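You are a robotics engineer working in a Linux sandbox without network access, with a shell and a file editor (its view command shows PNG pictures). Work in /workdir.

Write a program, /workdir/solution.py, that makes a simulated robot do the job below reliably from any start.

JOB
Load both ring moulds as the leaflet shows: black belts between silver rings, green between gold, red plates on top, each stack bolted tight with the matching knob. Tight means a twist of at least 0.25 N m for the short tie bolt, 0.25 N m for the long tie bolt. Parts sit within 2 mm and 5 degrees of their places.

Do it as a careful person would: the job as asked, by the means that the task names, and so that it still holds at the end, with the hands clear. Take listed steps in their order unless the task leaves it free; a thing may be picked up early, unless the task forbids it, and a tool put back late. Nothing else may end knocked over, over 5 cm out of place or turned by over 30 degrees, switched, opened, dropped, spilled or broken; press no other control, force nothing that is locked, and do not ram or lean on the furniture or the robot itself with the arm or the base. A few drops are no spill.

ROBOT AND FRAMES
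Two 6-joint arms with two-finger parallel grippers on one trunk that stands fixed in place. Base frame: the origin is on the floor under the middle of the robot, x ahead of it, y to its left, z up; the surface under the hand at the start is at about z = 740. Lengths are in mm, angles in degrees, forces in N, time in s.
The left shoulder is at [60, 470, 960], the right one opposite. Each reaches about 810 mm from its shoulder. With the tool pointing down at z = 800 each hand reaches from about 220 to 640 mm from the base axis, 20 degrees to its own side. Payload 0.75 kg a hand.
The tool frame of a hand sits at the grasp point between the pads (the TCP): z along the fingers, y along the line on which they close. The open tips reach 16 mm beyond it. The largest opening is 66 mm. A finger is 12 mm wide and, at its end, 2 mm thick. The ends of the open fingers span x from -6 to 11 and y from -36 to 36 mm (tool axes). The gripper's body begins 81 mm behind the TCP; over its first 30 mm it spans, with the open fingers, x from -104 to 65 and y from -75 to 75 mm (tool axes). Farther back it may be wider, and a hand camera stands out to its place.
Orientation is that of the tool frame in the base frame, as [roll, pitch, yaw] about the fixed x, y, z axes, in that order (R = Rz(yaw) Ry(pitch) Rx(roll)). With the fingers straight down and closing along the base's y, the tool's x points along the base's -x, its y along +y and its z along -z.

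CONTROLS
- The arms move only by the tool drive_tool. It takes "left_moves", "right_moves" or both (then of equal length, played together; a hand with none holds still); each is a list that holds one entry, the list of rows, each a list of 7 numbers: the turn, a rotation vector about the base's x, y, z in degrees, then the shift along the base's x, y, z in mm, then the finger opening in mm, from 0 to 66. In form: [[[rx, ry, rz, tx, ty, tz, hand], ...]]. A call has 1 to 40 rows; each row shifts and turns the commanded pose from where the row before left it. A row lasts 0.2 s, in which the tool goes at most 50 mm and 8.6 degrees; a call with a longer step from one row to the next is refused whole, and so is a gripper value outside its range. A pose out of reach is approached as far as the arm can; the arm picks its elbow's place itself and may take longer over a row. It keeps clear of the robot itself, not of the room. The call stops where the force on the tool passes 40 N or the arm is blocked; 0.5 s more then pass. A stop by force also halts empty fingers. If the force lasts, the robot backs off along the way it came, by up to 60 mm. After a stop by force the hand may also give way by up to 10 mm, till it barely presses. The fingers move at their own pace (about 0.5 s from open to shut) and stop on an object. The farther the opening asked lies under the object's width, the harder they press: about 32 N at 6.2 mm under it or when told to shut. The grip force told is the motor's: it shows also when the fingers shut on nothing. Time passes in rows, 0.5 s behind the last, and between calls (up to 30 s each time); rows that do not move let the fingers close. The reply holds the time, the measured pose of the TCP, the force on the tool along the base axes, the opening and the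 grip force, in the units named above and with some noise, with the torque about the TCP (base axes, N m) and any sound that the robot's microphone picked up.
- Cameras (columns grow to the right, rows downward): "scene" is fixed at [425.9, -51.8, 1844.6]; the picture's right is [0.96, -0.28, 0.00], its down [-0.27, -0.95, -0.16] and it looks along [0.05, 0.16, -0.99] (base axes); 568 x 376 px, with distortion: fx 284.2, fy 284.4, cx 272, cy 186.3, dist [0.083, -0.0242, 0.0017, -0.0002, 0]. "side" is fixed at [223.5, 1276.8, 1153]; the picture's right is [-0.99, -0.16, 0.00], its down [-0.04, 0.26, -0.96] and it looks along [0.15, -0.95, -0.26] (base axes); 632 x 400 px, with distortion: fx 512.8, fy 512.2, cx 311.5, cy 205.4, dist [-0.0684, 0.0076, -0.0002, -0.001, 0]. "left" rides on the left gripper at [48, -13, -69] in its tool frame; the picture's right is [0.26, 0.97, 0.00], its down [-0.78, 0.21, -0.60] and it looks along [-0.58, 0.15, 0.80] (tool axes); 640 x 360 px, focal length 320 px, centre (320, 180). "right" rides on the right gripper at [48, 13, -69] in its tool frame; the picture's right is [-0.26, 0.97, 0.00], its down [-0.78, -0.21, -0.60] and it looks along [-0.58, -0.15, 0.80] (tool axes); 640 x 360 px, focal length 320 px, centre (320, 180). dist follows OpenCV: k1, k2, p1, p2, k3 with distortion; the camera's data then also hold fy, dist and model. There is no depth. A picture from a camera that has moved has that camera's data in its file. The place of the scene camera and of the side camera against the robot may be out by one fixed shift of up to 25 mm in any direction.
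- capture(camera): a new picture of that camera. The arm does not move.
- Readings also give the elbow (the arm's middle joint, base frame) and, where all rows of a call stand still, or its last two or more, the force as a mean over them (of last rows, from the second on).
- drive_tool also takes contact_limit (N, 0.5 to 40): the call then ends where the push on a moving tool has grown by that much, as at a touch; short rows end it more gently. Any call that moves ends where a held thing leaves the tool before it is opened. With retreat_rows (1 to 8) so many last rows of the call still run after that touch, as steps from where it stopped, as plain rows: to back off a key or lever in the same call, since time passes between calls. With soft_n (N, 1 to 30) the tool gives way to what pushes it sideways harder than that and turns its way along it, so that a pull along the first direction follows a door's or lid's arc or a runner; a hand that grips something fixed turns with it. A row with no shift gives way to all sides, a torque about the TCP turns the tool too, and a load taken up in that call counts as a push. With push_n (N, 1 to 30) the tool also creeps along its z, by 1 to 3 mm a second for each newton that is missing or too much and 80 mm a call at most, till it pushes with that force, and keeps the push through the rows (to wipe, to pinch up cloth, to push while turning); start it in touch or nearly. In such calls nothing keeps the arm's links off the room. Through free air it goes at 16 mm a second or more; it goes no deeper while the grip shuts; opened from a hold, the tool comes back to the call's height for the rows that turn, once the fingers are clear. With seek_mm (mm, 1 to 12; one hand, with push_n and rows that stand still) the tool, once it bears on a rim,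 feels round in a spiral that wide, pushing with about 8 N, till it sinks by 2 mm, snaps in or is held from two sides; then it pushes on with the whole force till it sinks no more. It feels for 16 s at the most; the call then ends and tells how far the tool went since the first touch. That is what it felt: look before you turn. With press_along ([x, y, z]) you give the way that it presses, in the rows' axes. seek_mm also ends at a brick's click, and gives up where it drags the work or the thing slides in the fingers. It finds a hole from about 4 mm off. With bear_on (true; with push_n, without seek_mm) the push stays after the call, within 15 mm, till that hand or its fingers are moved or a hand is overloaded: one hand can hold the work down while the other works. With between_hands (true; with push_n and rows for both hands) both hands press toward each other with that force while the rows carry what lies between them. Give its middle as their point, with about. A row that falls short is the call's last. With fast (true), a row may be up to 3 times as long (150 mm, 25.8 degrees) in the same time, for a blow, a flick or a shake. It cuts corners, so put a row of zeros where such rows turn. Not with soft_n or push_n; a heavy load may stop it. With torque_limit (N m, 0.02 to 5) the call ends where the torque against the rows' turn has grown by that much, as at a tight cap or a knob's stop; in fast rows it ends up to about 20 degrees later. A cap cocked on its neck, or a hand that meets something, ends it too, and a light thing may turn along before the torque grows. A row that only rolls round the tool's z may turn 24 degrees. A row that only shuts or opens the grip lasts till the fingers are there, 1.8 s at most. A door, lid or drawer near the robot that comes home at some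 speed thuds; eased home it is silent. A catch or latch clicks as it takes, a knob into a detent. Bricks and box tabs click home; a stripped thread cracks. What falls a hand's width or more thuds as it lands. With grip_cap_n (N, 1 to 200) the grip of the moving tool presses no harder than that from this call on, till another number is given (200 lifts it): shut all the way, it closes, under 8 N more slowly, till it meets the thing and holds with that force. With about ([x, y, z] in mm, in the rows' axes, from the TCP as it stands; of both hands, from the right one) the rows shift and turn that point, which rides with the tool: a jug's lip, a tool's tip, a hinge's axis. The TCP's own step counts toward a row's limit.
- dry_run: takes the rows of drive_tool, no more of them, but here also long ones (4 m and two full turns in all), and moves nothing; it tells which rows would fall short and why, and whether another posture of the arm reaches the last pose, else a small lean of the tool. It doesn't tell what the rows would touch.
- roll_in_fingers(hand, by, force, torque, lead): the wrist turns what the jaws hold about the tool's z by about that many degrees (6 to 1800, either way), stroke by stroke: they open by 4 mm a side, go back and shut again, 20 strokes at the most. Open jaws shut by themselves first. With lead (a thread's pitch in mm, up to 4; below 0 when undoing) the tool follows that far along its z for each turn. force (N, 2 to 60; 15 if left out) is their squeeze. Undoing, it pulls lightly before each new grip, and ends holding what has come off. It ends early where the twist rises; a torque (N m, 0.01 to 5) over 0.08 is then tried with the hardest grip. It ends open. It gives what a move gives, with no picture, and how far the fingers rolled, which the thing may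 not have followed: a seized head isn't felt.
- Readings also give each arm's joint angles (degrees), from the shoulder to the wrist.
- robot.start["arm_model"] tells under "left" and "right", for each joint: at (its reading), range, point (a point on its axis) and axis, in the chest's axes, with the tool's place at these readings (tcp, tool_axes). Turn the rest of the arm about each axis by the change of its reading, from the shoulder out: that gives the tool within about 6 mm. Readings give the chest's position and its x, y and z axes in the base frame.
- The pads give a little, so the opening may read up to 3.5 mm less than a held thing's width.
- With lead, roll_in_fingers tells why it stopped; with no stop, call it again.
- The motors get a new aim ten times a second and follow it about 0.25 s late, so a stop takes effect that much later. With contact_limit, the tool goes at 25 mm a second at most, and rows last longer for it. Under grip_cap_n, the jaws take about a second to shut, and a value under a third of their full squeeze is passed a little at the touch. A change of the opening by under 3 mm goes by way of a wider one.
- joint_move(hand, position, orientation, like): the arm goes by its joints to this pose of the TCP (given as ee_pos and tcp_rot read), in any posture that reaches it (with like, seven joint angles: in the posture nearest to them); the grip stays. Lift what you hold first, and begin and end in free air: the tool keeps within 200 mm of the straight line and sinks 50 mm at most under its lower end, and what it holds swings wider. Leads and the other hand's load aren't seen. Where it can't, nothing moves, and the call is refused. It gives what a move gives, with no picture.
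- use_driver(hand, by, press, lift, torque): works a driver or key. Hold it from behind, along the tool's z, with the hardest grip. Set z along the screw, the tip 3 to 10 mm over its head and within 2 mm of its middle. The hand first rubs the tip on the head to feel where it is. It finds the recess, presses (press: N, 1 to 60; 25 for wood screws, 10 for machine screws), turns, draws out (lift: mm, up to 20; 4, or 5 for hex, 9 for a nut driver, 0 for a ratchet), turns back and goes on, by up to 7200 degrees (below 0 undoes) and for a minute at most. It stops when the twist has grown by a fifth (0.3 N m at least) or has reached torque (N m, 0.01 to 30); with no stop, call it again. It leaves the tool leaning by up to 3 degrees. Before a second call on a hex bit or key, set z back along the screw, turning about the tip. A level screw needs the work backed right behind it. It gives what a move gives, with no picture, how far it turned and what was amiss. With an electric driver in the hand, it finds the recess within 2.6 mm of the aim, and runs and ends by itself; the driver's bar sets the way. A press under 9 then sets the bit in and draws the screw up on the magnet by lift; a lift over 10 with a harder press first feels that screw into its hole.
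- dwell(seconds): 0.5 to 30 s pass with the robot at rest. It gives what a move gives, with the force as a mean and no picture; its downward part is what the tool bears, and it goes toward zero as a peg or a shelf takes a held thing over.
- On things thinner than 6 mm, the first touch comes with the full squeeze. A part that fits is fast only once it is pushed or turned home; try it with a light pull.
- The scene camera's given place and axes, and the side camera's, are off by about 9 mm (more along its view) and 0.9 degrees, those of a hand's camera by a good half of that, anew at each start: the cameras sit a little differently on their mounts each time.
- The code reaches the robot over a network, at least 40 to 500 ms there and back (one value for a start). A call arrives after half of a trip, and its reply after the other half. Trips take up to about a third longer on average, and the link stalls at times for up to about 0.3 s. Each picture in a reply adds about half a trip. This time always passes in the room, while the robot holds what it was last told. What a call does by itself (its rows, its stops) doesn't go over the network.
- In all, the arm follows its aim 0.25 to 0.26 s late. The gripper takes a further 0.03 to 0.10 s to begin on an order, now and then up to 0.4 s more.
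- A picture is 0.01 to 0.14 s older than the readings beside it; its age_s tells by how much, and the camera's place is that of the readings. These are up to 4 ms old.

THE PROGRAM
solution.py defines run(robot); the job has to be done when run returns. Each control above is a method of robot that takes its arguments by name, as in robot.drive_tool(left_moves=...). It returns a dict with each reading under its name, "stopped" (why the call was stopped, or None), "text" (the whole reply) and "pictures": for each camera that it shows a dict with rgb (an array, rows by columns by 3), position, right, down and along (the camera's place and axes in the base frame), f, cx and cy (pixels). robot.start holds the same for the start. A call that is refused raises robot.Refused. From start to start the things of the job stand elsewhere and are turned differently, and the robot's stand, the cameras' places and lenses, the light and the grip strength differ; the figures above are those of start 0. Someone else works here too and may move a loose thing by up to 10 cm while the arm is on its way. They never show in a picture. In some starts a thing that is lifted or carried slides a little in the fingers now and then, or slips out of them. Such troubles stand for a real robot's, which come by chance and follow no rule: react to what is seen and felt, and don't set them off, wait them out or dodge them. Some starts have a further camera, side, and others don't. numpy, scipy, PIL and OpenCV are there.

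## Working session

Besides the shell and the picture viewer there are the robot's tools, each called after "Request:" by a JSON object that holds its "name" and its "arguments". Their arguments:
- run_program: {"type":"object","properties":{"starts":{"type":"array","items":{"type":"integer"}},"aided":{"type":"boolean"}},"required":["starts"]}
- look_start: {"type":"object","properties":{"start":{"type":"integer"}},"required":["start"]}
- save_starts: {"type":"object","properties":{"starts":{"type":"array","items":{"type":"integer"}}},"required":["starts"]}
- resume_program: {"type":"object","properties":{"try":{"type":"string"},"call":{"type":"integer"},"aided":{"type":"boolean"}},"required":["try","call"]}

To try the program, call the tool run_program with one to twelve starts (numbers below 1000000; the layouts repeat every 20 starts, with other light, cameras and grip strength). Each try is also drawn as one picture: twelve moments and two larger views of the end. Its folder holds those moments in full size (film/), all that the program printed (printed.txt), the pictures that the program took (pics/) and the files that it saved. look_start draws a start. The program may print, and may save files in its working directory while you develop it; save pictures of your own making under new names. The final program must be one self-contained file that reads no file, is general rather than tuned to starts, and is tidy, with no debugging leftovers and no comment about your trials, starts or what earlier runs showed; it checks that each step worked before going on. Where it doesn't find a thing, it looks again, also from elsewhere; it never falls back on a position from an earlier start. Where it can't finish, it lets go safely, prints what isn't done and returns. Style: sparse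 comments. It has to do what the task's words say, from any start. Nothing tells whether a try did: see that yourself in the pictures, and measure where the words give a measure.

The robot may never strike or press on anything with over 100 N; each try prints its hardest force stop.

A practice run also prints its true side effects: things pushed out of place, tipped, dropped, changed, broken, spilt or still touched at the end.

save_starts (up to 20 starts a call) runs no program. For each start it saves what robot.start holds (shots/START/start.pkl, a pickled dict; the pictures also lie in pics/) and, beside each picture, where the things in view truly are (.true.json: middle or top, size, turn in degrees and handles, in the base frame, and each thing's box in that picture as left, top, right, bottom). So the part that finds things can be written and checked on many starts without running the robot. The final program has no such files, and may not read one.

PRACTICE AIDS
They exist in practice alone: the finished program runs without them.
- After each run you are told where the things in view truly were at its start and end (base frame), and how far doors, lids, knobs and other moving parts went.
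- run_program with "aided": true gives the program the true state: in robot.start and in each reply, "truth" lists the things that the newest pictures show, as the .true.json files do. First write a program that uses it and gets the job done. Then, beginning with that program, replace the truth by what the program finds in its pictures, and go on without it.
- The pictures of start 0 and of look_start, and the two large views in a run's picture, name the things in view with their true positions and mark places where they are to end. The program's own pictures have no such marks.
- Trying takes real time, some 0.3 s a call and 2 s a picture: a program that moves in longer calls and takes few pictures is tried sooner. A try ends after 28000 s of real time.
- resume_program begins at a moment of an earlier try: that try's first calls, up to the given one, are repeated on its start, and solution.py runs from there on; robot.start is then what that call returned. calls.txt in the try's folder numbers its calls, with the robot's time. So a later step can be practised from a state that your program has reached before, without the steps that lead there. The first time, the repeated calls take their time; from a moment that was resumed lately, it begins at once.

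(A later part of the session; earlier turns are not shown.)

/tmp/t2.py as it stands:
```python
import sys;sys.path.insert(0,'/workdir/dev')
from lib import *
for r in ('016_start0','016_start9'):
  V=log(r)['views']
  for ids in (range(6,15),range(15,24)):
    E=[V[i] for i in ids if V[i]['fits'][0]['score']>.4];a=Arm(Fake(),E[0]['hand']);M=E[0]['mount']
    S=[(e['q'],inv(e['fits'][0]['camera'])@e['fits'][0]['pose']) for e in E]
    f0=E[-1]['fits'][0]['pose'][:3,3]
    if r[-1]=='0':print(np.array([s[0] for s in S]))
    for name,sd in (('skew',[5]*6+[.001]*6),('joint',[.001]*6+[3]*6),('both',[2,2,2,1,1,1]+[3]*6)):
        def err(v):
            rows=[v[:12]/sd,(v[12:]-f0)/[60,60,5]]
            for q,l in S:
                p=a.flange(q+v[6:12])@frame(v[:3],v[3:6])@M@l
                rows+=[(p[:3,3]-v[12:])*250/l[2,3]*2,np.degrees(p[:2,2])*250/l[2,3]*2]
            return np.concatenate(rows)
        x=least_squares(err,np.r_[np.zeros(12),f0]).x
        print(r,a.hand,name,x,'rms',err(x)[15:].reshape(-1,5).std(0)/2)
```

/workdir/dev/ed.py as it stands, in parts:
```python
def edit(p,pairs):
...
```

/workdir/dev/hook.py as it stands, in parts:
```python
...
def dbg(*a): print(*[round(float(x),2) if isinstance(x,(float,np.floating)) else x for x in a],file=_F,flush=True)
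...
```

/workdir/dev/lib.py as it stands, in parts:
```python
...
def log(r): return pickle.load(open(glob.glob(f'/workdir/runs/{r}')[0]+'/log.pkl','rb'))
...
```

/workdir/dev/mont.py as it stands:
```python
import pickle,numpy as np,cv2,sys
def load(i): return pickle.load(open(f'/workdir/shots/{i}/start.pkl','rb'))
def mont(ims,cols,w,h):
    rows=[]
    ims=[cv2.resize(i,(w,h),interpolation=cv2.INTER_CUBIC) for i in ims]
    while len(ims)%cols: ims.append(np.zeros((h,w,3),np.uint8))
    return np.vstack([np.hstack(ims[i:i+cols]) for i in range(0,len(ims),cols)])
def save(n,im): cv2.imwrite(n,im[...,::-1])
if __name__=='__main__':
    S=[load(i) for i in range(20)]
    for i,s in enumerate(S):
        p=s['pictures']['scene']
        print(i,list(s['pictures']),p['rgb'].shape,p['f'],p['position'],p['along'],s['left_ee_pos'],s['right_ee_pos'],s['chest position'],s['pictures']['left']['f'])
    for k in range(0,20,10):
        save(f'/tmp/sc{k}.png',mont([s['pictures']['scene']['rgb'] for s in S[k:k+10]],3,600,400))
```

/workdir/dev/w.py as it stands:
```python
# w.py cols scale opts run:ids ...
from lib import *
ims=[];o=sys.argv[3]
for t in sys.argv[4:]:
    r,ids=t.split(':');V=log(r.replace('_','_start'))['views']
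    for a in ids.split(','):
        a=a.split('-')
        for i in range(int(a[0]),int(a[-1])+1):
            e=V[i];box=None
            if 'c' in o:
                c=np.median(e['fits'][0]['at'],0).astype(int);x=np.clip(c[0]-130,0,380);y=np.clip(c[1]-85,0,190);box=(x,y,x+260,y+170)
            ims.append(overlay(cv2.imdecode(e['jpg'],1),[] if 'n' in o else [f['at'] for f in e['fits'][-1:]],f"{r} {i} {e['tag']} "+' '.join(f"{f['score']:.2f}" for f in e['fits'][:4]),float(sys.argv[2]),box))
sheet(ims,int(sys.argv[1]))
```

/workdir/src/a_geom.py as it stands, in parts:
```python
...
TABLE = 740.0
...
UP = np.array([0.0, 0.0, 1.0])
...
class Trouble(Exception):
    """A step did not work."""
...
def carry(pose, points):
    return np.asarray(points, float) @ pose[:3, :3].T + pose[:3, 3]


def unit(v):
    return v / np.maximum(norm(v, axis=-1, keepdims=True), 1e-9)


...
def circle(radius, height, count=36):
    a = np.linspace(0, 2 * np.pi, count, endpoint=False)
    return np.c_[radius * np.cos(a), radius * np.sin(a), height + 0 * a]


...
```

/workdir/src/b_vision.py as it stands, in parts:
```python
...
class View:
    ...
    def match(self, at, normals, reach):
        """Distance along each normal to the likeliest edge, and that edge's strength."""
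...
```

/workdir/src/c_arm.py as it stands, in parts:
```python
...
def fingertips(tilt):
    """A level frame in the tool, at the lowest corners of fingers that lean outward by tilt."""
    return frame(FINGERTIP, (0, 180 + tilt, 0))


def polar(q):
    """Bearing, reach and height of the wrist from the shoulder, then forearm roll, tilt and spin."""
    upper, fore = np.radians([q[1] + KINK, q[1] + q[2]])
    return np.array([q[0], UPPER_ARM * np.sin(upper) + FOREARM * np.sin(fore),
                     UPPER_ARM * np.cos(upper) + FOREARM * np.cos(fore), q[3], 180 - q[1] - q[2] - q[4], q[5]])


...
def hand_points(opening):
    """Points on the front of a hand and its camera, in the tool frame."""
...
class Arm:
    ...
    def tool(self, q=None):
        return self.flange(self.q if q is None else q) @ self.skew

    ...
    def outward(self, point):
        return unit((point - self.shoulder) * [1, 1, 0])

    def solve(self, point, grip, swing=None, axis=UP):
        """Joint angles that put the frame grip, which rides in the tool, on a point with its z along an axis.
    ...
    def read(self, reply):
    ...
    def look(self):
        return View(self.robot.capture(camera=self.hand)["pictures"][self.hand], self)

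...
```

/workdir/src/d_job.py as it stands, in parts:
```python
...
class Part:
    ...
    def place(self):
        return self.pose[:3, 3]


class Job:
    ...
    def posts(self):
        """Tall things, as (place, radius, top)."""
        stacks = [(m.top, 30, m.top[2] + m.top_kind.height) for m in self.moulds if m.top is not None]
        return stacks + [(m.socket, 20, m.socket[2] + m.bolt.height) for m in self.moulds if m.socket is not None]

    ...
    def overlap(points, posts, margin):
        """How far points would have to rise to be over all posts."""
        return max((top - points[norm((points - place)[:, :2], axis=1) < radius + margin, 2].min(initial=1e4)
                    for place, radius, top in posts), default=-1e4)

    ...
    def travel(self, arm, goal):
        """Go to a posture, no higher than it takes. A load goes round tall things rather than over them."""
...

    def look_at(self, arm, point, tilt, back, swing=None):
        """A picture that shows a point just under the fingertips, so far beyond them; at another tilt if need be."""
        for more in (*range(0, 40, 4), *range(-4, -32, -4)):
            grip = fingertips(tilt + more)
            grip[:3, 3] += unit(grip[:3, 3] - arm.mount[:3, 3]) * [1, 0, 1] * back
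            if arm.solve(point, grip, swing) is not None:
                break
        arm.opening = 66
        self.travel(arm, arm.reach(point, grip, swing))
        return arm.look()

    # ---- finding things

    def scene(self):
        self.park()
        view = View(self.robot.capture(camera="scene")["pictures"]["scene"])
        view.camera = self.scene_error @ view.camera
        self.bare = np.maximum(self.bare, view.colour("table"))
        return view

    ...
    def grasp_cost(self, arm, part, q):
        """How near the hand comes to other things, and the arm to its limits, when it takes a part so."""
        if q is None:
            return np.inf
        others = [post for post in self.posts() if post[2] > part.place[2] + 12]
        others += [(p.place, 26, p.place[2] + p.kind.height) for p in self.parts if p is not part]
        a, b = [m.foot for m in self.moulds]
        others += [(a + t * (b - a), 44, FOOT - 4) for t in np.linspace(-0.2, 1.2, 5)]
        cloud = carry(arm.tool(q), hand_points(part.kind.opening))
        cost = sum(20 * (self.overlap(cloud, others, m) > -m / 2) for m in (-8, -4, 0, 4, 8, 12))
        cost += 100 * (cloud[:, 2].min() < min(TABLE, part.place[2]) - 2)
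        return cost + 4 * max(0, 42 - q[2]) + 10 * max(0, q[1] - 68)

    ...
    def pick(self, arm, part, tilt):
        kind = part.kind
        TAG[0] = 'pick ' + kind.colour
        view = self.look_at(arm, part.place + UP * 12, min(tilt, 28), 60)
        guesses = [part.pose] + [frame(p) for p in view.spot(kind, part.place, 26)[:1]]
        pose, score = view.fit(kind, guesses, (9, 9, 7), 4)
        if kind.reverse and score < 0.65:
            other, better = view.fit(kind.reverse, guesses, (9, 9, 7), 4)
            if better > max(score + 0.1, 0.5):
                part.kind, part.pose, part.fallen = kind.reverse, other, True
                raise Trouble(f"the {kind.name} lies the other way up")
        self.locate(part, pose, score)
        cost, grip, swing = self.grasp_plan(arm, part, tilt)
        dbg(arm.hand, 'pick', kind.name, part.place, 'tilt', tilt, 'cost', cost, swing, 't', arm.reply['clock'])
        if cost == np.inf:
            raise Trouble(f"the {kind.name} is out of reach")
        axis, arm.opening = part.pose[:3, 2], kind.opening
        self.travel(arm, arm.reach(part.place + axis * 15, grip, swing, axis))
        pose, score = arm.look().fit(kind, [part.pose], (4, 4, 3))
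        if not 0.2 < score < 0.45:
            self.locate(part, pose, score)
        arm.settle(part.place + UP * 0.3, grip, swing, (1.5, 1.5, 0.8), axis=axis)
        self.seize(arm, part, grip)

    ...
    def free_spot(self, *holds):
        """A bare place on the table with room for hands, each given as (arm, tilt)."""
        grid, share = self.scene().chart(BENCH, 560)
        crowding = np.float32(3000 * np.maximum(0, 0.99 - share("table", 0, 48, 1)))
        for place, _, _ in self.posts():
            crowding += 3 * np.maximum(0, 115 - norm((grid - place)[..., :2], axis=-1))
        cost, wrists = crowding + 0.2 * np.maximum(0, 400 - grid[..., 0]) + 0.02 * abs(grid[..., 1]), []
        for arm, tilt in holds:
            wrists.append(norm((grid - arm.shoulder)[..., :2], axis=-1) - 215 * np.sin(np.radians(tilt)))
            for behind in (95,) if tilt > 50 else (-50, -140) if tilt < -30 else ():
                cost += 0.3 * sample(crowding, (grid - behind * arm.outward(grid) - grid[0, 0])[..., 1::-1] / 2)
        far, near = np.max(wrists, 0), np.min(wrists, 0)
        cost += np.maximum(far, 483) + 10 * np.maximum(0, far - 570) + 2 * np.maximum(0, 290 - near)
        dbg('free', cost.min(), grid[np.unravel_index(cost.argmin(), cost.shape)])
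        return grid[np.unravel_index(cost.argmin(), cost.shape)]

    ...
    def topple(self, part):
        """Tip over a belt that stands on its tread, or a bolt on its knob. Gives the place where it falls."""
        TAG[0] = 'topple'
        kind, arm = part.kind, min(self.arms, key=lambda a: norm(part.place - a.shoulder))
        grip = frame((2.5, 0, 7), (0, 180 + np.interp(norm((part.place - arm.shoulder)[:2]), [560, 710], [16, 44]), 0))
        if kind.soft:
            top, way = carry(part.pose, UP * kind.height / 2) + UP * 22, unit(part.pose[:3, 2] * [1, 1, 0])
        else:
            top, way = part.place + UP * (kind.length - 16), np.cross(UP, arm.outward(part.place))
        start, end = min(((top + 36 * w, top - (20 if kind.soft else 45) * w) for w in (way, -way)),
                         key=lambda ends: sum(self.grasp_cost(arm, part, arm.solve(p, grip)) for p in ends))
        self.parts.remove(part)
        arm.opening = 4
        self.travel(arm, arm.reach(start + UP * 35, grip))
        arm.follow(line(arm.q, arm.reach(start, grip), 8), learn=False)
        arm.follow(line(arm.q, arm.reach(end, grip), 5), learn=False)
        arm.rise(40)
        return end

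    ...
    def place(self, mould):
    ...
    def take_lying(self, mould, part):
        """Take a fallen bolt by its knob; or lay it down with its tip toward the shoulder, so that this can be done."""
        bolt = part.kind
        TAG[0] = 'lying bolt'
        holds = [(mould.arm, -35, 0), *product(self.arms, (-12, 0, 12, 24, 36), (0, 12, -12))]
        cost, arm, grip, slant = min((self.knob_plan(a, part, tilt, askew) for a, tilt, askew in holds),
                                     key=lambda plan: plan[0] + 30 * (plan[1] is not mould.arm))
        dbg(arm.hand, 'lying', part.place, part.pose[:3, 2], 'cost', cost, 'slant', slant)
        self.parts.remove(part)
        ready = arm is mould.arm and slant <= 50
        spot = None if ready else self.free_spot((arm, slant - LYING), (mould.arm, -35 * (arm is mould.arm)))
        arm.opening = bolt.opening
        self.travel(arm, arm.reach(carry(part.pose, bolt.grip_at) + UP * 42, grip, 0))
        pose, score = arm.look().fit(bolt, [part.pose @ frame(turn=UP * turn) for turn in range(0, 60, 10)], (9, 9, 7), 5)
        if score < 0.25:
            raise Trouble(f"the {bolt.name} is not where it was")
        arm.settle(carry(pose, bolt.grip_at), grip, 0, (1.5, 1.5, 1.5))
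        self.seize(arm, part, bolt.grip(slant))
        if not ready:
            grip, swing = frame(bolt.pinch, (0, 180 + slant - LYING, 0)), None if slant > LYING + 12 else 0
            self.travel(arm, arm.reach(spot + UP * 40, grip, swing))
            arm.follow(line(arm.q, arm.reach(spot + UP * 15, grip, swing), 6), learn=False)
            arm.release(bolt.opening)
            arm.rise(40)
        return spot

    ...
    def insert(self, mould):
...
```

```bash
cd /workdir; for s in 2 5 6 7 8 10 12 14 15 16 17 18; do echo == $s; grep -E "DROP|FOUND|TROUBLE|lying|ANCHOR|NUDGE|UNPROVED" runs/028_start$s/dbg.txt | cut -c1-100 | uniq | head -32; done
```

```text
== 2
DROP black belt [439.7  61.4 794.8] gap 0.0
TROUBLE injected drop
FOUND black belt [472.8  69.2 767.7] 61.3 0.88
ANCHOR [ 0.5 -1.  -8. ] [ 44.4 579.5 144.    8.1  11.4 -36.8]
FOUND black belt [523.1  71.6 767.1] 36.39 0.56
TROUBLE the black belt is not where it was
DROP silver ring [377.3 -72.9 791.2] gap 0.0
TROUBLE injected drop
FOUND silver ring [ 401.8 -102.1  738.5] 0.44 0.78
TROUBLE the silver ring is out of reach
DROP silver ring [453.8  -1.  853.5] gap 0.0
TROUBLE injected drop
FOUND silver ring [433.6   2.7 739.4] 0.02 0.79
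ANCHOR [ 0.2 11.3  5.5] [ 18.4 441.8  23.3   4.3  27.9  -7.5]
DROP black belt [444.5  -3.8 832.3] gap 0.0
TROUBLE injected drop
FOUND black belt [416.9  -4.2 738.7] 0.64 0.9
ANCHOR [ 5.5 -1.5 16. ] [ 25.  300.  170.   -1.2  20.    0. ]
DROP long tie bolt [ 580.  -201.7  926.3] gap 0.0
TROUBLE injected drop
FOUND long tie bolt [ 614.6 -110.2  754.2] 79.14 0.58
right lying [ 614.6 -110.2  754.2] [ 0.3 -0.9  0.2] cost 164 slant 73.46
FOUND long tie bolt [ 378.2 -340.3  755. ] 79.37 0.46
right lying [ 378.2 -340.3  755. ] [0.9 0.4 0.2] cost 0 slant 44.41
ANCHOR [ 4.5  2.2 14.7] [-25.  300.  170.    4.3  20.    0. ]
== 5
NUDGE [-1.1  0.3  2.6] 6.21
DROP gold ring [ 409.4 -351.7  777.4] gap 0.0
TROUBLE injected drop
FOUND gold ring [ 378.9 -375.5  738.9] 0.32 0.78
DROP gold ring [ 504.1 -240.2  798.5] gap 0.0
TROUBLE injected drop
FOUND gold ring [ 489.4 -262.7  755.5] 36.11 0.81
DROP green belt [454.8  81.9 780.6] gap 0.0
TROUBLE injected drop
FOUND green belt [472.9 115.2 742.6] 9.99 0.93
DROP green belt [415.2  28.5 782.6] gap 0.0
TROUBLE injected drop
FOUND green belt [439.7  67.  743.5] 9.5 0.95
DROP green belt [490.1 -81.9 852.7] gap 0.0
TROUBLE injected drop
FOUND green belt [462.4 -61.4 738.8] 0.39 0.98
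DROP green belt [ 519.2 -118.1  853.7] gap 0.0
TROUBLE injected drop
TROUBLE no green belt is to be seen
ANCHOR [-0.6  2.5 -8.6] [-38.5 576.3 133.3 -11.4  14.3  39.3]
TROUBLE no green belt is to be seen
== 6
DROP black belt [484.4 121.8 821. ] gap 0.0
TROUBLE injected drop
FOUND black belt [439.7 167.1 745.1] 16.47 0.82
TROUBLE the black belt is not where it was
DROP black belt [441.4  53.5 864.1] gap 0.0
TROUBLE injected drop
FOUND black belt [410.8  27.9 739. ] 0.19 0.92
ANCHOR [ 1.6 -1.2  9. ] [-42.9 479.   69.5   1.9  24.1  -4. ]
NUDGE [0.2 0.3 2. ] 4.08
TROUBLE stopped in row 9 (right hand): the held thing left the tool; the commanded pose is now the m
FOUND red plate [382.7  -7.1 738.8] 0.9 0.67
DROP short tie bolt [548.4 307.8 893.8] gap 0.0
TROUBLE injected drop
FOUND short tie bolt [537.3 291.7 751.7] 76.58 0.56
left lying [537.3 291.7 751.7] [-0.  -1.   0.2] cost 40 slant 76.58
FOUND short tie bolt [386.8 526.5 752.4] 77.71 0.47
left lying [386.8 526.5 752.4] [0.9 0.3 0.2] cost 0 slant 42.97
ANCHOR [ 5.1 -3.1 11.7] [ 25.  300.  170.    1.9  20.    0. ]
DROP long tie bolt [512.  -41.3 943.6] gap 0.0
TROUBLE injected drop
ANCHOR [-1.4  2.2  9.4] [ 36.8 578.7 144.1  -0.4  14.2   0.2]
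FOUND long tie bolt [652.6 -28.7 753.6] 78.58 0.42
right lying [652.6 -28.7 753.6] [0.7 0.6 0.2] cost inf slant 43.66
TROUBLE the right hand cannot reach [664.0, -19.0, 799.0]
FOUND long tie bolt [651.9 -28.3 755. ] 77.75 0.52
right lying [651.9 -28.3 755. ] [0.8 0.6 0.2] cost inf slant 42.78
TROUBLE the right hand cannot reach [664.0, -19.0, 800.0]
ANCHOR [-1.8  0.7  8.5] [ 36.9 577.1 144.1  -0.4  14.2   0.2]
FOUND long tie bolt [652.4 -28.  753.6] 78.47 0.51
right lying [652.4 -28.  753.6] [0.8 0.6 0.2] cost inf slant 43.5
TROUBLE the right hand cannot reach [664.0, -18.0, 799.0]
FOUND long tie bolt [651.8 -28.6 755.3] 77.53 0.44
== 7
DROP silver ring [ 441.8 -123.5  779.8] gap 0.0
TROUBLE injected drop
DROP silver ring [ 524.3 -150.7  794.4] gap 0.0
TROUBLE injected drop
FOUND silver ring [ 538.6 -139.2  738.1] 1.42 0.72
DROP green belt [433.5 132.2 831.9] gap 0.0
TROUBLE injected drop
FOUND green belt [450.2 161.3 746.1] 17.15 0.92
DROP gold ring [504.4 -92.6 836.1] gap 0.0
TROUBLE injected drop
FOUND gold ring [ 498.9 -114.1  738.6] 0.06 0.78
DROP gold ring [498.3 -46.6 835.8] gap 0.0
TROUBLE injected drop
DROP short tie bolt [508.1 149.  902.5] gap 0.0
TROUBLE injected drop
FOUND short tie bolt [531.  147.5 759.5] 65.61 0.63
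left lying [531.  147.5 759.5] [-0.9 -0.   0.4] cost 120 slant 47.87
ANCHOR [ 6.5 -1.8 10.6] [ 25.  300.  170.   -3.4  20.    0. ]
ANCHOR [ 2.9  2.6 14.5] [-25.  300.  170.   -0.7  20.    0. ]
== 8
TROUBLE the black belt is not where it was
DROP green belt [ 405.9 -415.8  854.3] gap 0.0
TROUBLE injected drop
FOUND green belt [ 393.6 -416.2  745.6] 22.88 0.86
TROUBLE the fingers missed the green belt
DROP green belt [ 595.3 -420.5  807.1] gap 0.0
TROUBLE injected drop
FOUND green belt [ 576.6 -419.9  737.7] 0.38 0.99
TROUBLE the green belt is not where it was
DROP silver ring [382.3 -18.4 795.4] gap 0.0
TROUBLE injected drop
FOUND silver ring [370.9 -18.3 749.1] 13.61 0.72
DROP black belt [365.  292.9 778. ] gap 0.0
TROUBLE injected drop
FOUND black belt [347.3 326.9 737. ] 0.84 0.87
NUDGE [0.2 1.2 2.4] 6.17
DROP silver ring [374.1 -14.7 820.4] gap 0.0
TROUBLE injected drop
FOUND silver ring [340.  -14.9 739.5] 0.04 0.71
TROUBLE the green belt is not where it was
ANCHOR [-0.3 -2.4 -7.7] [-56.4 570.4 149.1  -0.1  14.2   0.1]
TROUBLE the green belt is not where it was
ANCHOR [3.1 0.8 7.8] [-48.9 572.6 139.4 -11.4  14.3  39. ]
TROUBLE the green belt is not where it was
== 10
DROP silver ring [465.9   6.1 836.1] gap 0.0
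TROUBLE injected drop
FOUND silver ring [448.3  10.6 738.7] 0.37 0.75
TROUBLE the silver ring is not where it was
DROP silver ring [421.5  59.4 792.8] gap 0.0
TROUBLE injected drop
FOUND silver ring [399.1  69.1 738.5] 0.28 0.8
DROP silver ring [504.7  31.3 834.7] gap 0.0
TROUBLE injected drop
DROP red plate [492.8 225.3 780.5] gap 0.0
TROUBLE injected drop
FOUND red plate [490.9 255.8 740.8] 0.55 0.75
DROP short tie bolt [596.6 249.4 894.1] gap 0.0
TROUBLE injected drop
FOUND short tie bolt [604.3 181.7 760.3] 179.95 0.63
FOUND short tie bolt [609.2 192.8 759.9] 179.73 0.62
FOUND short tie bolt [613.7 203.5 759.6] 179.71 0.63
FOUND short tie bolt [615.1 209.7 761.3] 179.65 0.61
FOUND short tie bolt [620.4 217.  759.6] 179.73 0.63
FOUND short tie bolt [623.5 226.3 759.7] 179.92 0.62
TROUBLE the short tie bolt cannot be got hold of
FOUND short tie bolt [626.4 232.5 760.6] 179.89 0.61
FOUND short tie bolt [634.9 243.8 759.6] 179.63 0.6
FOUND short tie bolt [637.2 250.7 761.2] 179.66 0.61
FOUND short tie bolt [641.4 259.1 760.7] 179.68 0.6
FOUND short tie bolt [644.4 267.4 761.5] 179.63 0.6
FOUND short tie bolt [647.  276.8 760.7] 179.68 0.61
TROUBLE the short tie bolt cannot be got hold of
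FOUND short tie bolt [652.3 283.9 760.5] 179.91 0.6
FOUND short tie bolt [653.6 294.3 760.9] 179.6 0.61
FOUND short tie bolt [659.1 302.8 760.2] 179.61 0.62
FOUND short tie bolt [661.  311.5 760. ] 179.72 0.65
== 12
DROP black belt [463.6 179.5 785.7] gap 0.0
TROUBLE injected drop
TROUBLE the fingers missed the black belt
DROP green belt [480.9 -46.3 819. ] gap 0.0
TROUBLE injected drop
DROP black belt [398.   -8.3 811. ] gap 0.0
TROUBLE injected drop
FOUND black belt [393.8   2.3 738.2] 0.22 0.93
DROP black belt [476.9  95.8 831.4] gap 0.0
TROUBLE injected drop
FOUND black belt [450.5 103.1 748.4] 20.14 0.79
TROUBLE stopped in row 10 (left hand): the held thing left the tool; the commanded pose is now the m
FOUND black belt [438.1  92.8 748.3] 24.29 0.82
NUDGE [0.  0.3 2. ] 3.62
DROP green belt [392.8  -4.3 838.4] gap 0.0
TROUBLE injected drop
FOUND green belt [338.   -2.8 739. ] 0.41 0.97
DROP short tie bolt [517.1 116.3 903.6] gap 0.0
TROUBLE injected drop
FOUND short tie bolt [521.  132.4 751.2] 90.39 0.47
left lying [521.  132.4 751.2] [-0.1  1.  -0. ] cost 92 slant 90.39
FOUND short tie bolt [373.6 327.  750.2] 79.92 0.47
left lying [373.6 327.  750.2] [ 0.9 -0.3  0.2] cost 40 slant 79.92
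FOUND short tie bolt [402.1 484.4 749.6] 79.23 0.43
left lying [402.1 484.4 749.6] [1.  0.1 0.2] cost 40 slant 79.23
FOUND short tie bolt [375.2 326.8 749.7] 79.04 0.44
left lying [375.2 326.8 749.7] [ 0.9 -0.5  0.2] cost 0 slant 44.09
ANCHOR [ 4.1 -2.9 13.1] [ 25.  300.  170.    2.7  20.    0. ]
DROP long tie bolt [ 549.7 -308.6  924. ] gap 0.0
TROUBLE injected drop
FOUND long tie bolt [ 674.2 -221.8  754.2] 80.16 0.53
right lying [ 674.2 -221.8  754.2] [ 0.  -1.   0.2] cost 164 slant 72.99
== 14
DROP black belt [443.   68.8 794.4] gap 0.0
TROUBLE injected drop
FOUND black belt [526.9  67.5 758.4] 49.66 0.6
TROUBLE the black belt is not where it was
DROP green belt [ 456.7 -138.8  791.4] gap 0.0
TROUBLE injected drop
FOUND green belt [ 446.8 -160.5  750.9] 23.14 0.88
DROP silver ring [369.5   4.9 781.9] gap 0.0
TROUBLE injected drop
FOUND silver ring [338.    4.1 739.5] 0.26 0.76
DROP green belt [390.2   5.9 852.5] gap 0.0
TROUBLE injected drop
FOUND green belt [374.1   6.9 738.8] 0.28 0.97
DROP red plate [459.9 116.6 832.5] gap 0.0
TROUBLE injected drop
FOUND red plate [434.1 150.7 739.9] 0.5 0.65
DROP short tie bolt [521.3 109.9 904.5] gap 0.0
TROUBLE injected drop
FOUND short tie bolt [502.9  86.9 762.8] 80.07 0.36
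left lying [502.9  86.9 762.8] [0.  1.  0.2] cost 120 slant 80.07
TROUBLE the short tie bolt is not where it was
FOUND short tie bolt [494.5 144.5 760.7] 179.65 0.63
FOUND short tie bolt [501.1 150.8 761.2] 179.7 0.61
FOUND short tie bolt [506.5 161.4 760.1] 179.86 0.62
FOUND short tie bolt [532.6 207.7 749.4] 75.03 0.45
left lying [532.6 207.7 749.4] [-0.4 -0.9  0.3] cost 40 slant 75.03
FOUND short tie bolt [386.4 484.6 752.4] 80.53 0.45
left lying [386.4 484.6 752.4] [1.  0.  0.2] cost 0 slant 45.53
ANCHOR [ 4.3 -1.6 13.2] [ 25.  300.  170.    0.7  20.    0. ]
DROP long tie bolt [ 533.4 -183.7  925.3] gap 0.0
TROUBLE injected drop
FOUND long tie bolt [ 519.9 -194.3  766.7] 81.82 0.48
== 15
TROUBLE the green belt is not where it was
DROP black belt [ 492.3 -242.4  789.3] gap 0.0
TROUBLE injected drop
FOUND black belt [ 517.9 -243.   737. ] 0.23 0.92
DROP black belt [ 385.6 -162.6  786.3] gap 0.0
TROUBLE injected drop
FOUND black belt [ 402.9 -190.5  737.1] 0.14 0.94
NUDGE [ 0.4 -1.   1.9] 4.26
ANCHOR [ 4.9 -2.1 16.2] [ 25. 300. 170.   2.  20.   0.]
DROP long tie bolt [ 515.9 -150.6  937.4] gap 0.0
TROUBLE injected drop
FOUND long tie bolt [539.4 -92.  764.2] 73.31 0.36
right lying [539.4 -92.  764.2] [-0.2 -0.9  0.3] cost 120 slant 48.36
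ANCHOR [18.   1.6 44.3] [ 37.2 477.4  17.8   0.2  35.8 124.4]
TROUBLE the long tie bolt is not where it was
FOUND long tie bolt [ 617.1 -339.6  768.9] 84.09 0.48
right lying [ 617.1 -339.6  768.9] [ 0.6 -0.8  0.1] cost 40 slant 84.09
FOUND long tie bolt [ 381.2 -341.1  752.4] 79.61 0.5
right lying [ 381.2 -341.1  752.4] [0.9 0.3 0.2] cost 0 slant 44.66
ANCHOR [ 4.1  0.4 12. ] [-25.  300.  170.    2.1  20.    0. ]
== 16
DROP black belt [ 516.7 -115.4  796.1] gap 0.0
TROUBLE injected drop
FOUND black belt [ 538.  -152.9  737.7] 0.14 0.94
ANCHOR [ 4.6 -2.7 14.1] [ 25.  300.  170.   -0.7  20.    0. ]
ANCHOR [ 5.2  2.3 16.4] [-25.  300.  170.   -1.8  20.    0. ]
== 17
DROP green belt [ 504.4 -342.   778.8] gap 0.0
TROUBLE injected drop
DROP black belt [517.6  38.4 810.2] gap 0.0
TROUBLE injected drop
FOUND black belt [515.1  75.8 743.3] 13.29 0.79
DROP short tie bolt [572.2  85.7 902. ] gap 0.0
TROUBLE injected drop
FOUND short tie bolt [535.7  26.6 775.4] 87.75 0.4
left lying [535.7  26.6 775.4] [0. 1. 0.] cost 104 slant 72.46
TROUBLE the short tie bolt is not where it was
FOUND short tie bolt [569.6 124.1 767.4] 70.61 0.52
left lying [569.6 124.1 767.4] [-0.1 -0.9  0.3] cost 52 slant 77.1
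FOUND short tie bolt [383.2 427.7 756.6] 76.68 0.54
left lying [383.2 427.7 756.6] [ 1.  -0.1  0.2] cost 0 slant 41.68
ANCHOR [ 4.9 -2.3 15.7] [ 25.  300.  170.   -2.7  20.    0. ]
DROP long tie bolt [ 601.5 -313.   926.1] gap 0.0
TROUBLE injected drop
FOUND long tie bolt [ 572.1 -216.   758.3] 179.62 0.61
FOUND long tie bolt [ 569.8 -213.1  759.8] 179.73 0.58
FOUND long tie bolt [ 567.2 -208.8  759.6] 179.54 0.59
FOUND long tie bolt [ 563.4 -202.5  759.2] 179.82 0.57
FOUND long tie bolt [ 562.6 -201.   759.3] 179.77 0.59
FOUND long tie bolt [ 560.7 -195.5  759.5] 179.81 0.59
TROUBLE the long tie bolt cannot be got hold of
FOUND long tie bolt [ 559.7 -192.   758.8] 179.75 0.58
FOUND long tie bolt [ 555.4 -187.4  759.7] 179.21 0.58
FOUND long tie bolt [ 555.9 -192.   760.7] 178.78 0.57
FOUND long tie bolt [ 554.2 -187.   760.1] 179.16 0.57
FOUND long tie bolt [ 554.2 -190.7  760.9] 178.92 0.59
FOUND long tie bolt [ 551.3 -188.6  760.2] 179.05 0.61
TROUBLE the long tie bolt cannot be got hold of
FOUND long tie bolt [ 552.7 -192.1  757.4] 179.7 0.6
== 18
DROP green belt [451.9 381.6 784.4] gap 0.0
TROUBLE injected drop
FOUND green belt [456.3 410.4 738.7] 0.18 0.99
DROP silver ring [433.9  -0.5 817.3] gap 0.0
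TROUBLE injected drop
FOUND silver ring [403.9  -3.5 739.1] 0.37 0.77
DROP black belt [534.7 128.6 821.1] gap 0.0
TROUBLE injected drop
FOUND black belt [523.  176.1 751.2] 7.78 0.6
DROP short tie bolt [606.8 371.9 893.7] gap 0.0
TROUBLE injected drop
FOUND short tie bolt [659.7 388.1 751.7] 76.43 0.59
left lying [659.7 388.1 751.7] [0.8 0.6 0.2] cost 92 slant 85.04
FOUND short tie bolt [382.3 363.3 753.3] 76.97 0.44
left lying [382.3 363.3 753.3] [ 0.9 -0.3  0.2] cost 0 slant 42.0
ANCHOR [ 3.9 -2.7 12.8] [ 25.  300.  170.   -2.8  20.    0. ]
ANCHOR [ 4.2  0.6 16.2] [-25.  300.  170.    1.9  20.    0. ]
```

```bash
cd /workdir; cat > dev/tw.py <<'E'
import sys,glob,re
for d in sorted(glob.glob(f'/workdir/runs/{sys.argv[1]}_start*'),key=lambda s:int(s.split('start')[-1])):
    t=open(d+'/dbg.txt').read()
    g=re.findall(r'gap 3[45]\.\d+ ([\d.]+)\n',t)
    for i,blk in enumerate(re.split(r'STEP \d+ \w+ call',t)[1:]):
        out=[];n=0;tw=0;seated=False;tilt=re.findall(r'bolt tilt (\d+)',blk)
        for l in blk.split('\n'):
            if 'SEATED' in l: seated=True
            m=re.match(r'\s+twist (\S+)',l)
            if m: tw=float(m[1])
            m=re.match(r'\s+stroke \[(.*)\] turned (\S+) stalls (\d+) resisted (\w+)',l)
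            if m:
                n+=1;z=float(m[1].split()[2])
                if seated or float(m[2])<40 or out: out.append(f"{float(m[2]):.0f}{'!' if m[4]=='True' else ''}({tw:.2f})".replace('(0.','(.'))
        if n: print(d.split('start')[-1],'SL'[i],'grip',g[-1],'tilt',tilt[-1],'n',n,'z',z,' '.join(out))
E
python3 dev/tw.py 028
```

```text
2 S grip 33.0 tilt 22 n 40 z -0.9 32(-0.10) 39(.43) 1(.47) 1(.45) 1(.60) 1(.57) 17(.35) 0(.32) 0(.38) 5(.46) 0(.37) -0!(-0.36)
2 L grip 33.0 tilt 22 n 39 z -0.7 2(-0.14) 29(.54) 6(.43) 4(.18) 0(.27) 0(.28) 1(.22) 0(.22) 0(.35) -0!(-0.20)
6 S grip 33.3 tilt 20 n 39 z -1.2 43(-0.15) 28(.25) 1(.40) 1(.36) 1(.38) 1(.38) 0(.42) 0(.56) 0(.42) 1(.46) 0!(-0.24)
7 S grip 33.0 tilt 20 n 39 z -1.1 26(-0.15) 33(.43) 25(.63) 5(.58) -0(.17) 0(.22) 3(.45) -0(.29) 0(.31) 1(.35) -0!(-0.24)
7 L grip 33.0 tilt 22 n 39 z -0.8 38(-0.08) 33(.41) 15(.22) 0(.22) 0(.35) 0(.27) 0(.28) 0(.21) 0(.30) 9(.59) 0(.61) -0!(-0.25)
10 S grip 33.0 tilt 22 n 38 z -1.3 6(-0.16) 29(.42) 14(.57) 0(.21) 8(.69) 0(.64) 0(.50) 9(.23) 0(.46) 0!(-0.16)
10 L grip 33.0 tilt 26 n 38 z -0.9 10(-0.18) 25(.22) 1(.25) 2(.28) 18(.24) 1(.26) 0(.19) 0(.24) 0(.03) -0!(-0.15)
12 S grip 32.5 tilt 20 n 38 z -1.3 5(-0.20) 23(.33) 8(.61) 0(.55) 9(.35) 0(.32) 0(.30) 9(1.27) 0(.59) -0!(-0.28)
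12 L grip 32.5 tilt 20 n 38 z -1.1 9(-0.26) 21(.57) 13(.47) 0(.35) 1(.31) 0(.36) 0(.37) 2(.56) 0(.53) 0!(-0.25)
14 S grip 32.9 tilt 20 n 39 z -1.2 14(-0.14) 29(.33) 1(.35) 0(.23) 13(.49) 1(.25) 0(.19) 12(.16) 1(.51) 0!(-0.22)
14 L grip 32.9 tilt 20 n 40 z -1.0 41(-0.21) 30(.33) 3(.13) 0(.34) 0(.25) 0(.34) 0(.33) 0(.32) 0(.37) 16(.26) 0(.16) -0!(-0.07)
15 S grip 23.9 tilt 22 n 39 z -1.4 33(-0.13) 26(.44) 21(.60) 0(.42) 0(.46) 0(.31) 0(.53) 0(.43) 8(.21) 0(.26) 0!(-0.03)
15 L grip 23.9 tilt 20 n 39 z -0.9 36(-0.19) 18(.23) 17(.31) 0(.34) 0(.36) 1(.23) 2(.19) 0(.23) 3(.19) 0(.16) -0!(-0.12)
16 S grip 26.6 tilt 20 n 40 z -1.7 18(-0.15) 30(.22) 13(.26) 2(.22) 0(.11) 8(.14) 7(.51) 0(.24) 0(.31) -0(.60) 1!(-0.06)
16 L grip 26.6 tilt 34 n 41 z -0.7 41(-0.20) 23(.44) 14(.28) 7(.12) 0(.40) 2(.30) 3(.13) 0(.18) 2(.08) 0(.03) 0!(-0.06)
17 S grip 31.0 tilt 34 n 44 z -1.0 12(-0.15) 22(.32) 18(.08) 0(.24) 2(.52) 0(.49) 0(.38) 3(.44) 0(.53) 0(.40) 11(.12) -0(.29) 0!(-0.07)
18 S grip 32.9 tilt 20 n 38 z -1.4 17(-0.18) 25(.46) 13(.69) 0(.16) 5(.50) 0(.43) 0(.43) 2(.45) 0(.59) 0!(-0.26)
18 L grip 32.9 tilt 34 n 41 z -1.0 11(-0.22) 20(.40) 16(.00) 0(.27) 4(.61) 0(.54) 0(.42) 5(.71) 0(.69) 0(.61) 0(.67) 1(.69) -0!(-0.23)
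```

```bash
cd /workdir; tail -5 runs/028_start2/calls.txt | cut -c1-250; grep -il crack runs/028_*/calls.txt; grep -n -B7 -m3 "green belt is not where" runs/028_start8/dbg.txt | cut -c1-200; grep -n -B6 "out of reach" runs/028_start2/dbg.txt | cut -c1-200
```

```text
1200 2161.6 s capture
1201 2163.6 s drive_tool
1202 2169.2 s drive_tool
1203 2170.0 s joint_move
1204 2170.8 s joint_move
74-TROUBLE injected drop
75-RETRY [ 606.  -422.7  769.2]
76-   v40 hunt green belt [ 576.6 -419.9  737.7] lean [ 0.4 -0. ] sc 0.99 tint 1.0
77-FOUND green belt [ 576.6 -419.9  737.7] 0.38 0.99
78-15 green[ 577. -420.] silver[ 488. -210.] silver[ 392. -310.] silver[ 300. -222.] gold[ 396. -402.] gold[ 390. -222.] gold[ 304. -314.] black[ 528. -316.] black[332. 336.] black[348.  14.] green[49
79-free 492.6 [ 616. -480.  740.]
80-   v41 green belt [ 570.4 -433.8  735.8] d [ -6.2 -13.9  -1.9] lean [ 0.4 -0. ] sc 0.05
81:TROUBLE the green belt is not where it was
--
319-   v125 black belt [439.7   9.4 799.4] d [  1.2  -0.2 -10.3] lean [ 4.  -9.6] sc 0.33
320-   v126 silver ring [437.9  10.6 793.4] d [-0.4  0.4  0.2] lean [-0.   0.2] sc 0.79
321-   v126 black belt [438.6   9.9 798.8] d [ 0.6 -0.7 -0.4] lean [0.2 0. ] sc 0.49
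322-   v126 hunt black belt [438.4   9.9 799. ] lean [ 0.3 -0. ] sc 0.59 tint 1.0
323-STEP 13 gold green belt call 543
324-free 486.44 [ 544. -172.  740.]
325-   v127 green belt [ 587.7 -407.1  743.5] d [11.7  6.9  3.5] lean [-0.1  0.1] sc 0.03
326:TROUBLE the green belt is not where it was
--
345-   v138 hunt green belt [426.6 -92.7 764.9] lean [ 49.7 -19.2] sc 0.16 tint 0.41
346-   v138 hunt green belt [424.9 -98.7 823.3] lean [-10.3   6.1] sc 0.05 tint 0.19
347-   v139 hunt green belt [425.4 -95.1 751.5] lean [  8.6 -43.3] sc 0.28 tint 0.52
348-   v139 hunt green belt [ 468.7 -130.4  849.1] lean [-23.  -18.1] sc 0.0 tint 0.0
349-4 green[ 576. -414.] red[400. 222.] red[264. 222.] silver[ 592. -338.]
350-free 486.44 [ 544. -172.  740.]
351-   v146 green belt [ 582.1 -411.5  745.7] d [6.1 2.5 5.7] lean [-0.2  0.1] sc 0.07
352:TROUBLE the green belt is not where it was
218-   v96 hunt silver ring [ 401.8 -102.1  738.5] lean [-0.4 -0.1] sc 0.78 tint 0.94
219-   v96 hunt upturned silver ring [ 396.2 -100.1  761.7] lean [-20.1 -24. ] sc 0.43 tint 0.49
220-FOUND silver ring [ 401.8 -102.1  738.5] 0.44 0.78
221-6 silver[ 402. -102.] gold[ 516. -360.] black[ 610. -278.] green[576. 300.] red[490. 288.] red[380. 262.]
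222-   v97 silver ring [ 415.  -115.4  738.6] d [ 13.2 -13.3   0. ] lean [-0.  -0.1] sc 0.85
223-left pick silver ring [ 415.  -115.4  738.6] tilt 24 cost inf None t 756.0
224:TROUBLE the silver ring is out of reach
```

```bash
cd /workdir/dev; python3 w.py 2 0.8 x 028_8:40,41,127,146; python3 - <<'E'
from lib import *
L=log('028_start8')
for i in (41,127): e=L['views'][i];print(e['hand'],e['q'],polar(e['q']),e['gap'])
print(L['states'][13]['moulds'])
E
```

```text
right [  6.18  27.17 105.39  -2.55  27.66   5.51] [  6.18 410.96  36.82  -2.55  19.78   5.51] 65.6
right [  6.78  25.65 109.6   -2.86  20.81   4.89] [  6.78 394.76  31.62  -2.86  23.95   4.89] 65.9
[{'foot': array([438.59,  10.71, 755.75]), 'socket': array([495.9, 310.7, 795. ]), 'tilt': 24, 'top': array([437.92,  10.64, 793.38]), 'top_kind': 'silver ring', 'arm': 'left'}, {'foot': array([ 445.21, -111.32,  755.95]), 'socket': array([ 493.9, -413.3,  810.5]), 'tilt': 24, 'top': array([ 446.27, -110.01,  808.55]), 'top_kind': 'gold ring', 'arm': 'right'}]
```

View /tmp/a.png

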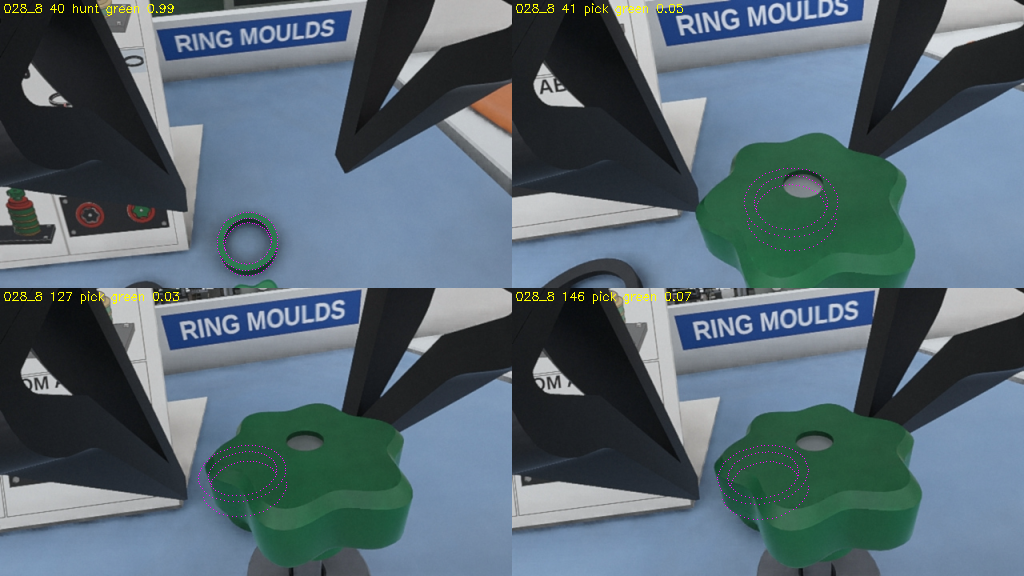

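```bash
cd /workdir; for s in 10 12 14 17; do echo == $s; grep -E "DROP|FOUND|TROUBLE|lying|ANCHOR|NUDGE|UNPROVED" runs/028_start$s/dbg.txt | cut -c1-100 | uniq | tail -n +33 | grep -v "17[89]\.[0-9]* 0" | head -12; done; cd dev; python3 - <<'E'
from lib import *
for r in ('15','17','14','10'):
    V=log('028_start'+r)['views'];print(r,[(i,e['tag']) for i,e in enumerate(V) if 'lying' in e['tag']])
E
```

```text
== 10
TROUBLE the short tie bolt cannot be got hold of
FOUND short tie bolt [662.6 303.9 751.2] 77.91 0.6
left lying [662.6 303.9 751.2] [0.2 1.  0.2] cost 124 slant 80.41
FOUND short tie bolt [374.4 336.2 753.1] 78.12 0.41
left lying [374.4 336.2 753.1] [ 0.9 -0.3  0.2] cost 0 slant 43.56
TROUBLE the short tie bolt cannot be got hold of
ANCHOR [ 4.4 -1.7 14.8] [ 25.  300.  170.   -0.6  20.    0. ]
ANCHOR [ 3.2  2.2 15.1] [-25.  300.  170.    5.1  20.    0. ]
== 12
FOUND long tie bolt [ 372.4 -322.9  753.9] 78.02 0.51
right lying [ 372.4 -322.9  753.9] [0.9 0.5 0.2] cost 0 slant 43.09
ANCHOR [ 3.4  1.  11.3] [-25.  300.  170.   -0.8  20.    0. ]
== 14
right lying [ 519.9 -194.3  766.7] [-0.   1.   0.1] cost 40 slant 81.82
FOUND long tie bolt [ 385.1 -480.9  754.8] 81.69 0.44
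right lying [ 385.1 -480.9  754.8] [1.  0.  0.1] cost 0 slant 46.8
ANCHOR [ 3.8  2.5 12.6] [-25.  300.  170.    2.7  20.    0. ]
== 17
TROUBLE the long tie bolt cannot be got hold of
TROUBLE the long tie bolt cannot be got hold of
TROUBLE the long tie bolt cannot be got hold of
15 [(177, 'lying bolt'), (178, 'lying bolt'), (183, 'lying bolt'), (187, 'lying bolt')]
17 [(134, 'lying bolt'), (135, 'lying bolt'), (140, 'lying bolt'), (144, 'lying bolt')]
14 [(154, 'lying bolt'), (155, 'lying bolt'), (164, 'lying bolt'), (168, 'lying bolt'), (219, 'lying bolt'), (223, 'lying bolt')]
10 [(190, 'lying bolt'), (194, 'lying bolt')]
```

```bash
cd /workdir; cat dev/ed.py; cp -r src dev/src_028; cat > /tmp/p6.py <<'E'
import sys;sys.path.insert(0,'/workdir/dev')
from ed import edit
edit('d_job.py',[
(('''    def look_at(self''','''    # ---- finding things'''),'''    def is_hidden(self, point, arm, q):
        """Whether something tall stands between a hand's camera and the surroundings of a point."""
        rays = np.linspace((arm.tool(q) @ arm.mount)[:3, 3], point + circle(16, 0, 8), 24).reshape(-1, 3)
        return self.overlap(rays, [post for post in self.posts() if norm((post[0] - point)[:2]) > 40], 0) > 0

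    def look_at(self, arm, point, tilt, back, swing=None):
        """A picture that shows a point just under the fingertips, so far beyond them; from elsewhere if need be."""
        postures = []
        for side, more in product((swing, 35, -35), (*range(0, 40, 4), *range(-4, -32, -4))):
            grip = fingertips(tilt + more)
            grip[:3, 3] += unit(grip[:3, 3] - arm.mount[:3, 3]) * [1, 0, 1] * back
            q = arm.solve(point, grip, side)
            if q is None:
                continue
            postures.append(q)
            if not self.is_hidden(point, arm, q) and self.overlap(carry(arm.tool(q), hand_points(66)), self.posts(), 0) < 0:
                postures = [q]
                break
        if not postures:
            raise Trouble(f"the {arm.hand} camera cannot be turned to {np.round(point).tolist()}")
        if len(postures) > 1 or side != swing or more: dbg('   LOOK', len(postures), side, more)
        arm.opening = 66
        self.travel(arm, postures[0])
        return arm.look()

'''),
('''        cost += 100 * (cloud[:, 2].min() < min(TABLE, part.place[2]) - 2)
''','''        cost += 100 * (cloud[:, 2].min() < min(TABLE, part.place[2]) - 2) + 12 * self.is_hidden(part.place, arm, q)
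'''),
('''        if not 0.2 < score < 0.45:
''','''        if score > 0.45 or score < 0.2 and not self.is_hidden(part.place, arm, arm.q):
'''),
('''            for behind in (95,) if tilt > 50 else (-50, -140) if tilt < -30 else ():
''','''            for place, _, _ in self.posts():
                cost += 3 * np.maximum(0, 60 - norm((grid - 100 * arm.outward(grid) - place)[..., :2], axis=-1))
            for behind in (95,) if tilt > 50 else (-50, -140) if tilt < -30 else ():
'''),
('part.place + UP * (kind.length - 16)','part.place + UP * 24'),
('(20 if kind.soft else 45)','(20 if kind.soft else 80)'),
('(-12, 0, 12, 24, 36), (0, 12, -12))]','range(-12, 61, 12), (0, 12, -12))]'),
])
E
python3 /tmp/p6.py; sed -n 95,135p src/d_job.py; cat dev/t2.py | head -30
```

```text
def edit(p,pairs):
    p='/workdir/src/'+p;s=open(p).read()
    for a,b in pairs:
        if isinstance(a,tuple):
            i=s.index(a[0]);j=s.index(a[1],i+1) if a[1] else len(s);s=s[:i]+b+s[j:]
        else:
            assert s.count(a)==1,(a,s.count(a));s=s.replace(a,b)
    open(p,'w').write(s)
            dbg('ANCHOR', (arm.tool() - arm.tool(goal))[:3, 3], polar(goal))
            arm.anchor(goal)

    def park(self):
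        if self.busy:
            self.travel(self.busy, self.busy.aloft(*PARKED))
            self.busy.anchor()
        self.busy = None

    def is_hidden(self, point, arm, q):
        """Whether something tall stands between a hand's camera and the surroundings of a point."""
        rays = np.linspace((arm.tool(q) @ arm.mount)[:3, 3], point + circle(16, 0, 8), 24).reshape(-1, 3)
        return self.overlap(rays, [post for post in self.posts() if norm((post[0] - point)[:2]) > 40], 0) > 0

    def look_at(self, arm, point, tilt, back, swing=None):
        """A picture that shows a point just under the fingertips, so far beyond them; from elsewhere if need be."""
        postures = []
        for side, more in product((swing, 35, -35), (*range(0, 40, 4), *range(-4, -32, -4))):
            grip = fingertips(tilt + more)
            grip[:3, 3] += unit(grip[:3, 3] - arm.mount[:3, 3]) * [1, 0, 1] * back
            q = arm.solve(point, grip, side)
            if q is None:
                continue
            postures.append(q)
            if not self.is_hidden(point, arm, q) and self.overlap(carry(arm.tool(q), hand_points(66)), self.posts(), 0) < 0:
                postures = [q]
                break
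        if not postures:
            raise Trouble(f"the {arm.hand} camera cannot be turned to {np.round(point).tolist()}")
        if len(postures) > 1 or side != swing or more: dbg('   LOOK', len(postures), side, more)
        arm.opening = 66
        self.travel(arm, postures[0])
        return arm.look()

    # ---- finding things

    def scene(self):
        self.park()
        view = View(self.robot.capture(camera="scene")["pictures"]["scene"])
        view.camera = self.scene_error @ view.camera
        self.bare = np.maximum(self.bare, view.colour("table"))
from lib import *
import json,time
def mk(run,step):
    S=log(run)['states'][step];job=Job(Fake());K={k.name:k for k in(*LOOSE,SHORT,LONG)};A={a.hand:a for a in job.arms}
    for a,s in zip(job.arms,S['arms']): a.__dict__.update(s);a.q=a.aloft(*PARKED)
    for m,s in zip(job.moulds,S['moulds']): m.__dict__.update(s);m.top_kind=K[m.top_kind];m.arm=A[m.arm]
    job.parts=[Part(K[k],p) for k,p in S['parts']];job.scene_error=S['err']
    F=sorted(glob.glob(f'/workdir/runs/{run}/pics/*_scene.png'),key=lambda f:abs(int(f.split('/')[-1].split('_')[0])-S['call']))
    p=json.load(open(F[0][:-3]+'json'));p['rgb']=cv2.imread(F[0])[...,::-1]
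    job.robot.capture=lambda camera:dict(pictures=dict(scene=p))
    return job
def follow(s,path,*a,**k): s.path=path;s.q=path[-1]
Arm.follow=follow;Arm.anchor=lambda s,q=None:0
if __name__=='__main__':
    job=mk('025_start14',6);L,R=job.arms
    def carry_(arm,kind,a,b,grip,g2=None):
        arm.held,arm.grip=kind,grip;arm.q=arm.reach(np.array(a,float),grip);job.busy=arm;arm.gap=kind.width;arm.opening=0;t=time.time()
        job.travel(arm,arm.reach(np.array(b,float),grip if g2 is None else g2));print(round(time.time()-t,2),*[(arm.tool(q)@grip)[:3,3].round() for q in arm.path]);arm.held=None
    carry_(R,SILVER,[528,-160,740],[376,4,758],SILVER.grip(24))
    print([m.top for m in job.moulds])
    carry_(R,GOLD,[456,-420,740],job.moulds[1].seat(GOLD)+UP*18,GOLD.grip(24))
    carry_(L,SILVER,[376,4,740],job.moulds[0].seat(SILVER)+UP*18,SILVER.grip(24))
    for run in ('025_start14','025_start8','025_start19'):
        job=mk(run,0);L,R=job.arms
        for h in ([(L,24),(R,24)],[(L,24),(L,58)],[(L,24),(R,58)],[(L,-50)],[(R,-50)],[(R,12),(R,-35)],[(R,12),(R,24)]):
            t=time.time();s=job.free_spot(*h);print('   ',[(a.hand,t_,norm((s-a.shoulder)[:2]).round()) for a,t_ in h],round(time.time()-t,2))
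    k=SILVER.reverse;a=job.free_spot((L,24),(L,58));b=job.free_spot((L,-50))
    carry_(L,k,a,b+UP*48,k.grip(58),frame(k.pinch,(0,130,0)));print(L.q)
    for pos in ([500,250],[540,130],[400,400]):
      for b in range(0,360,45):
```

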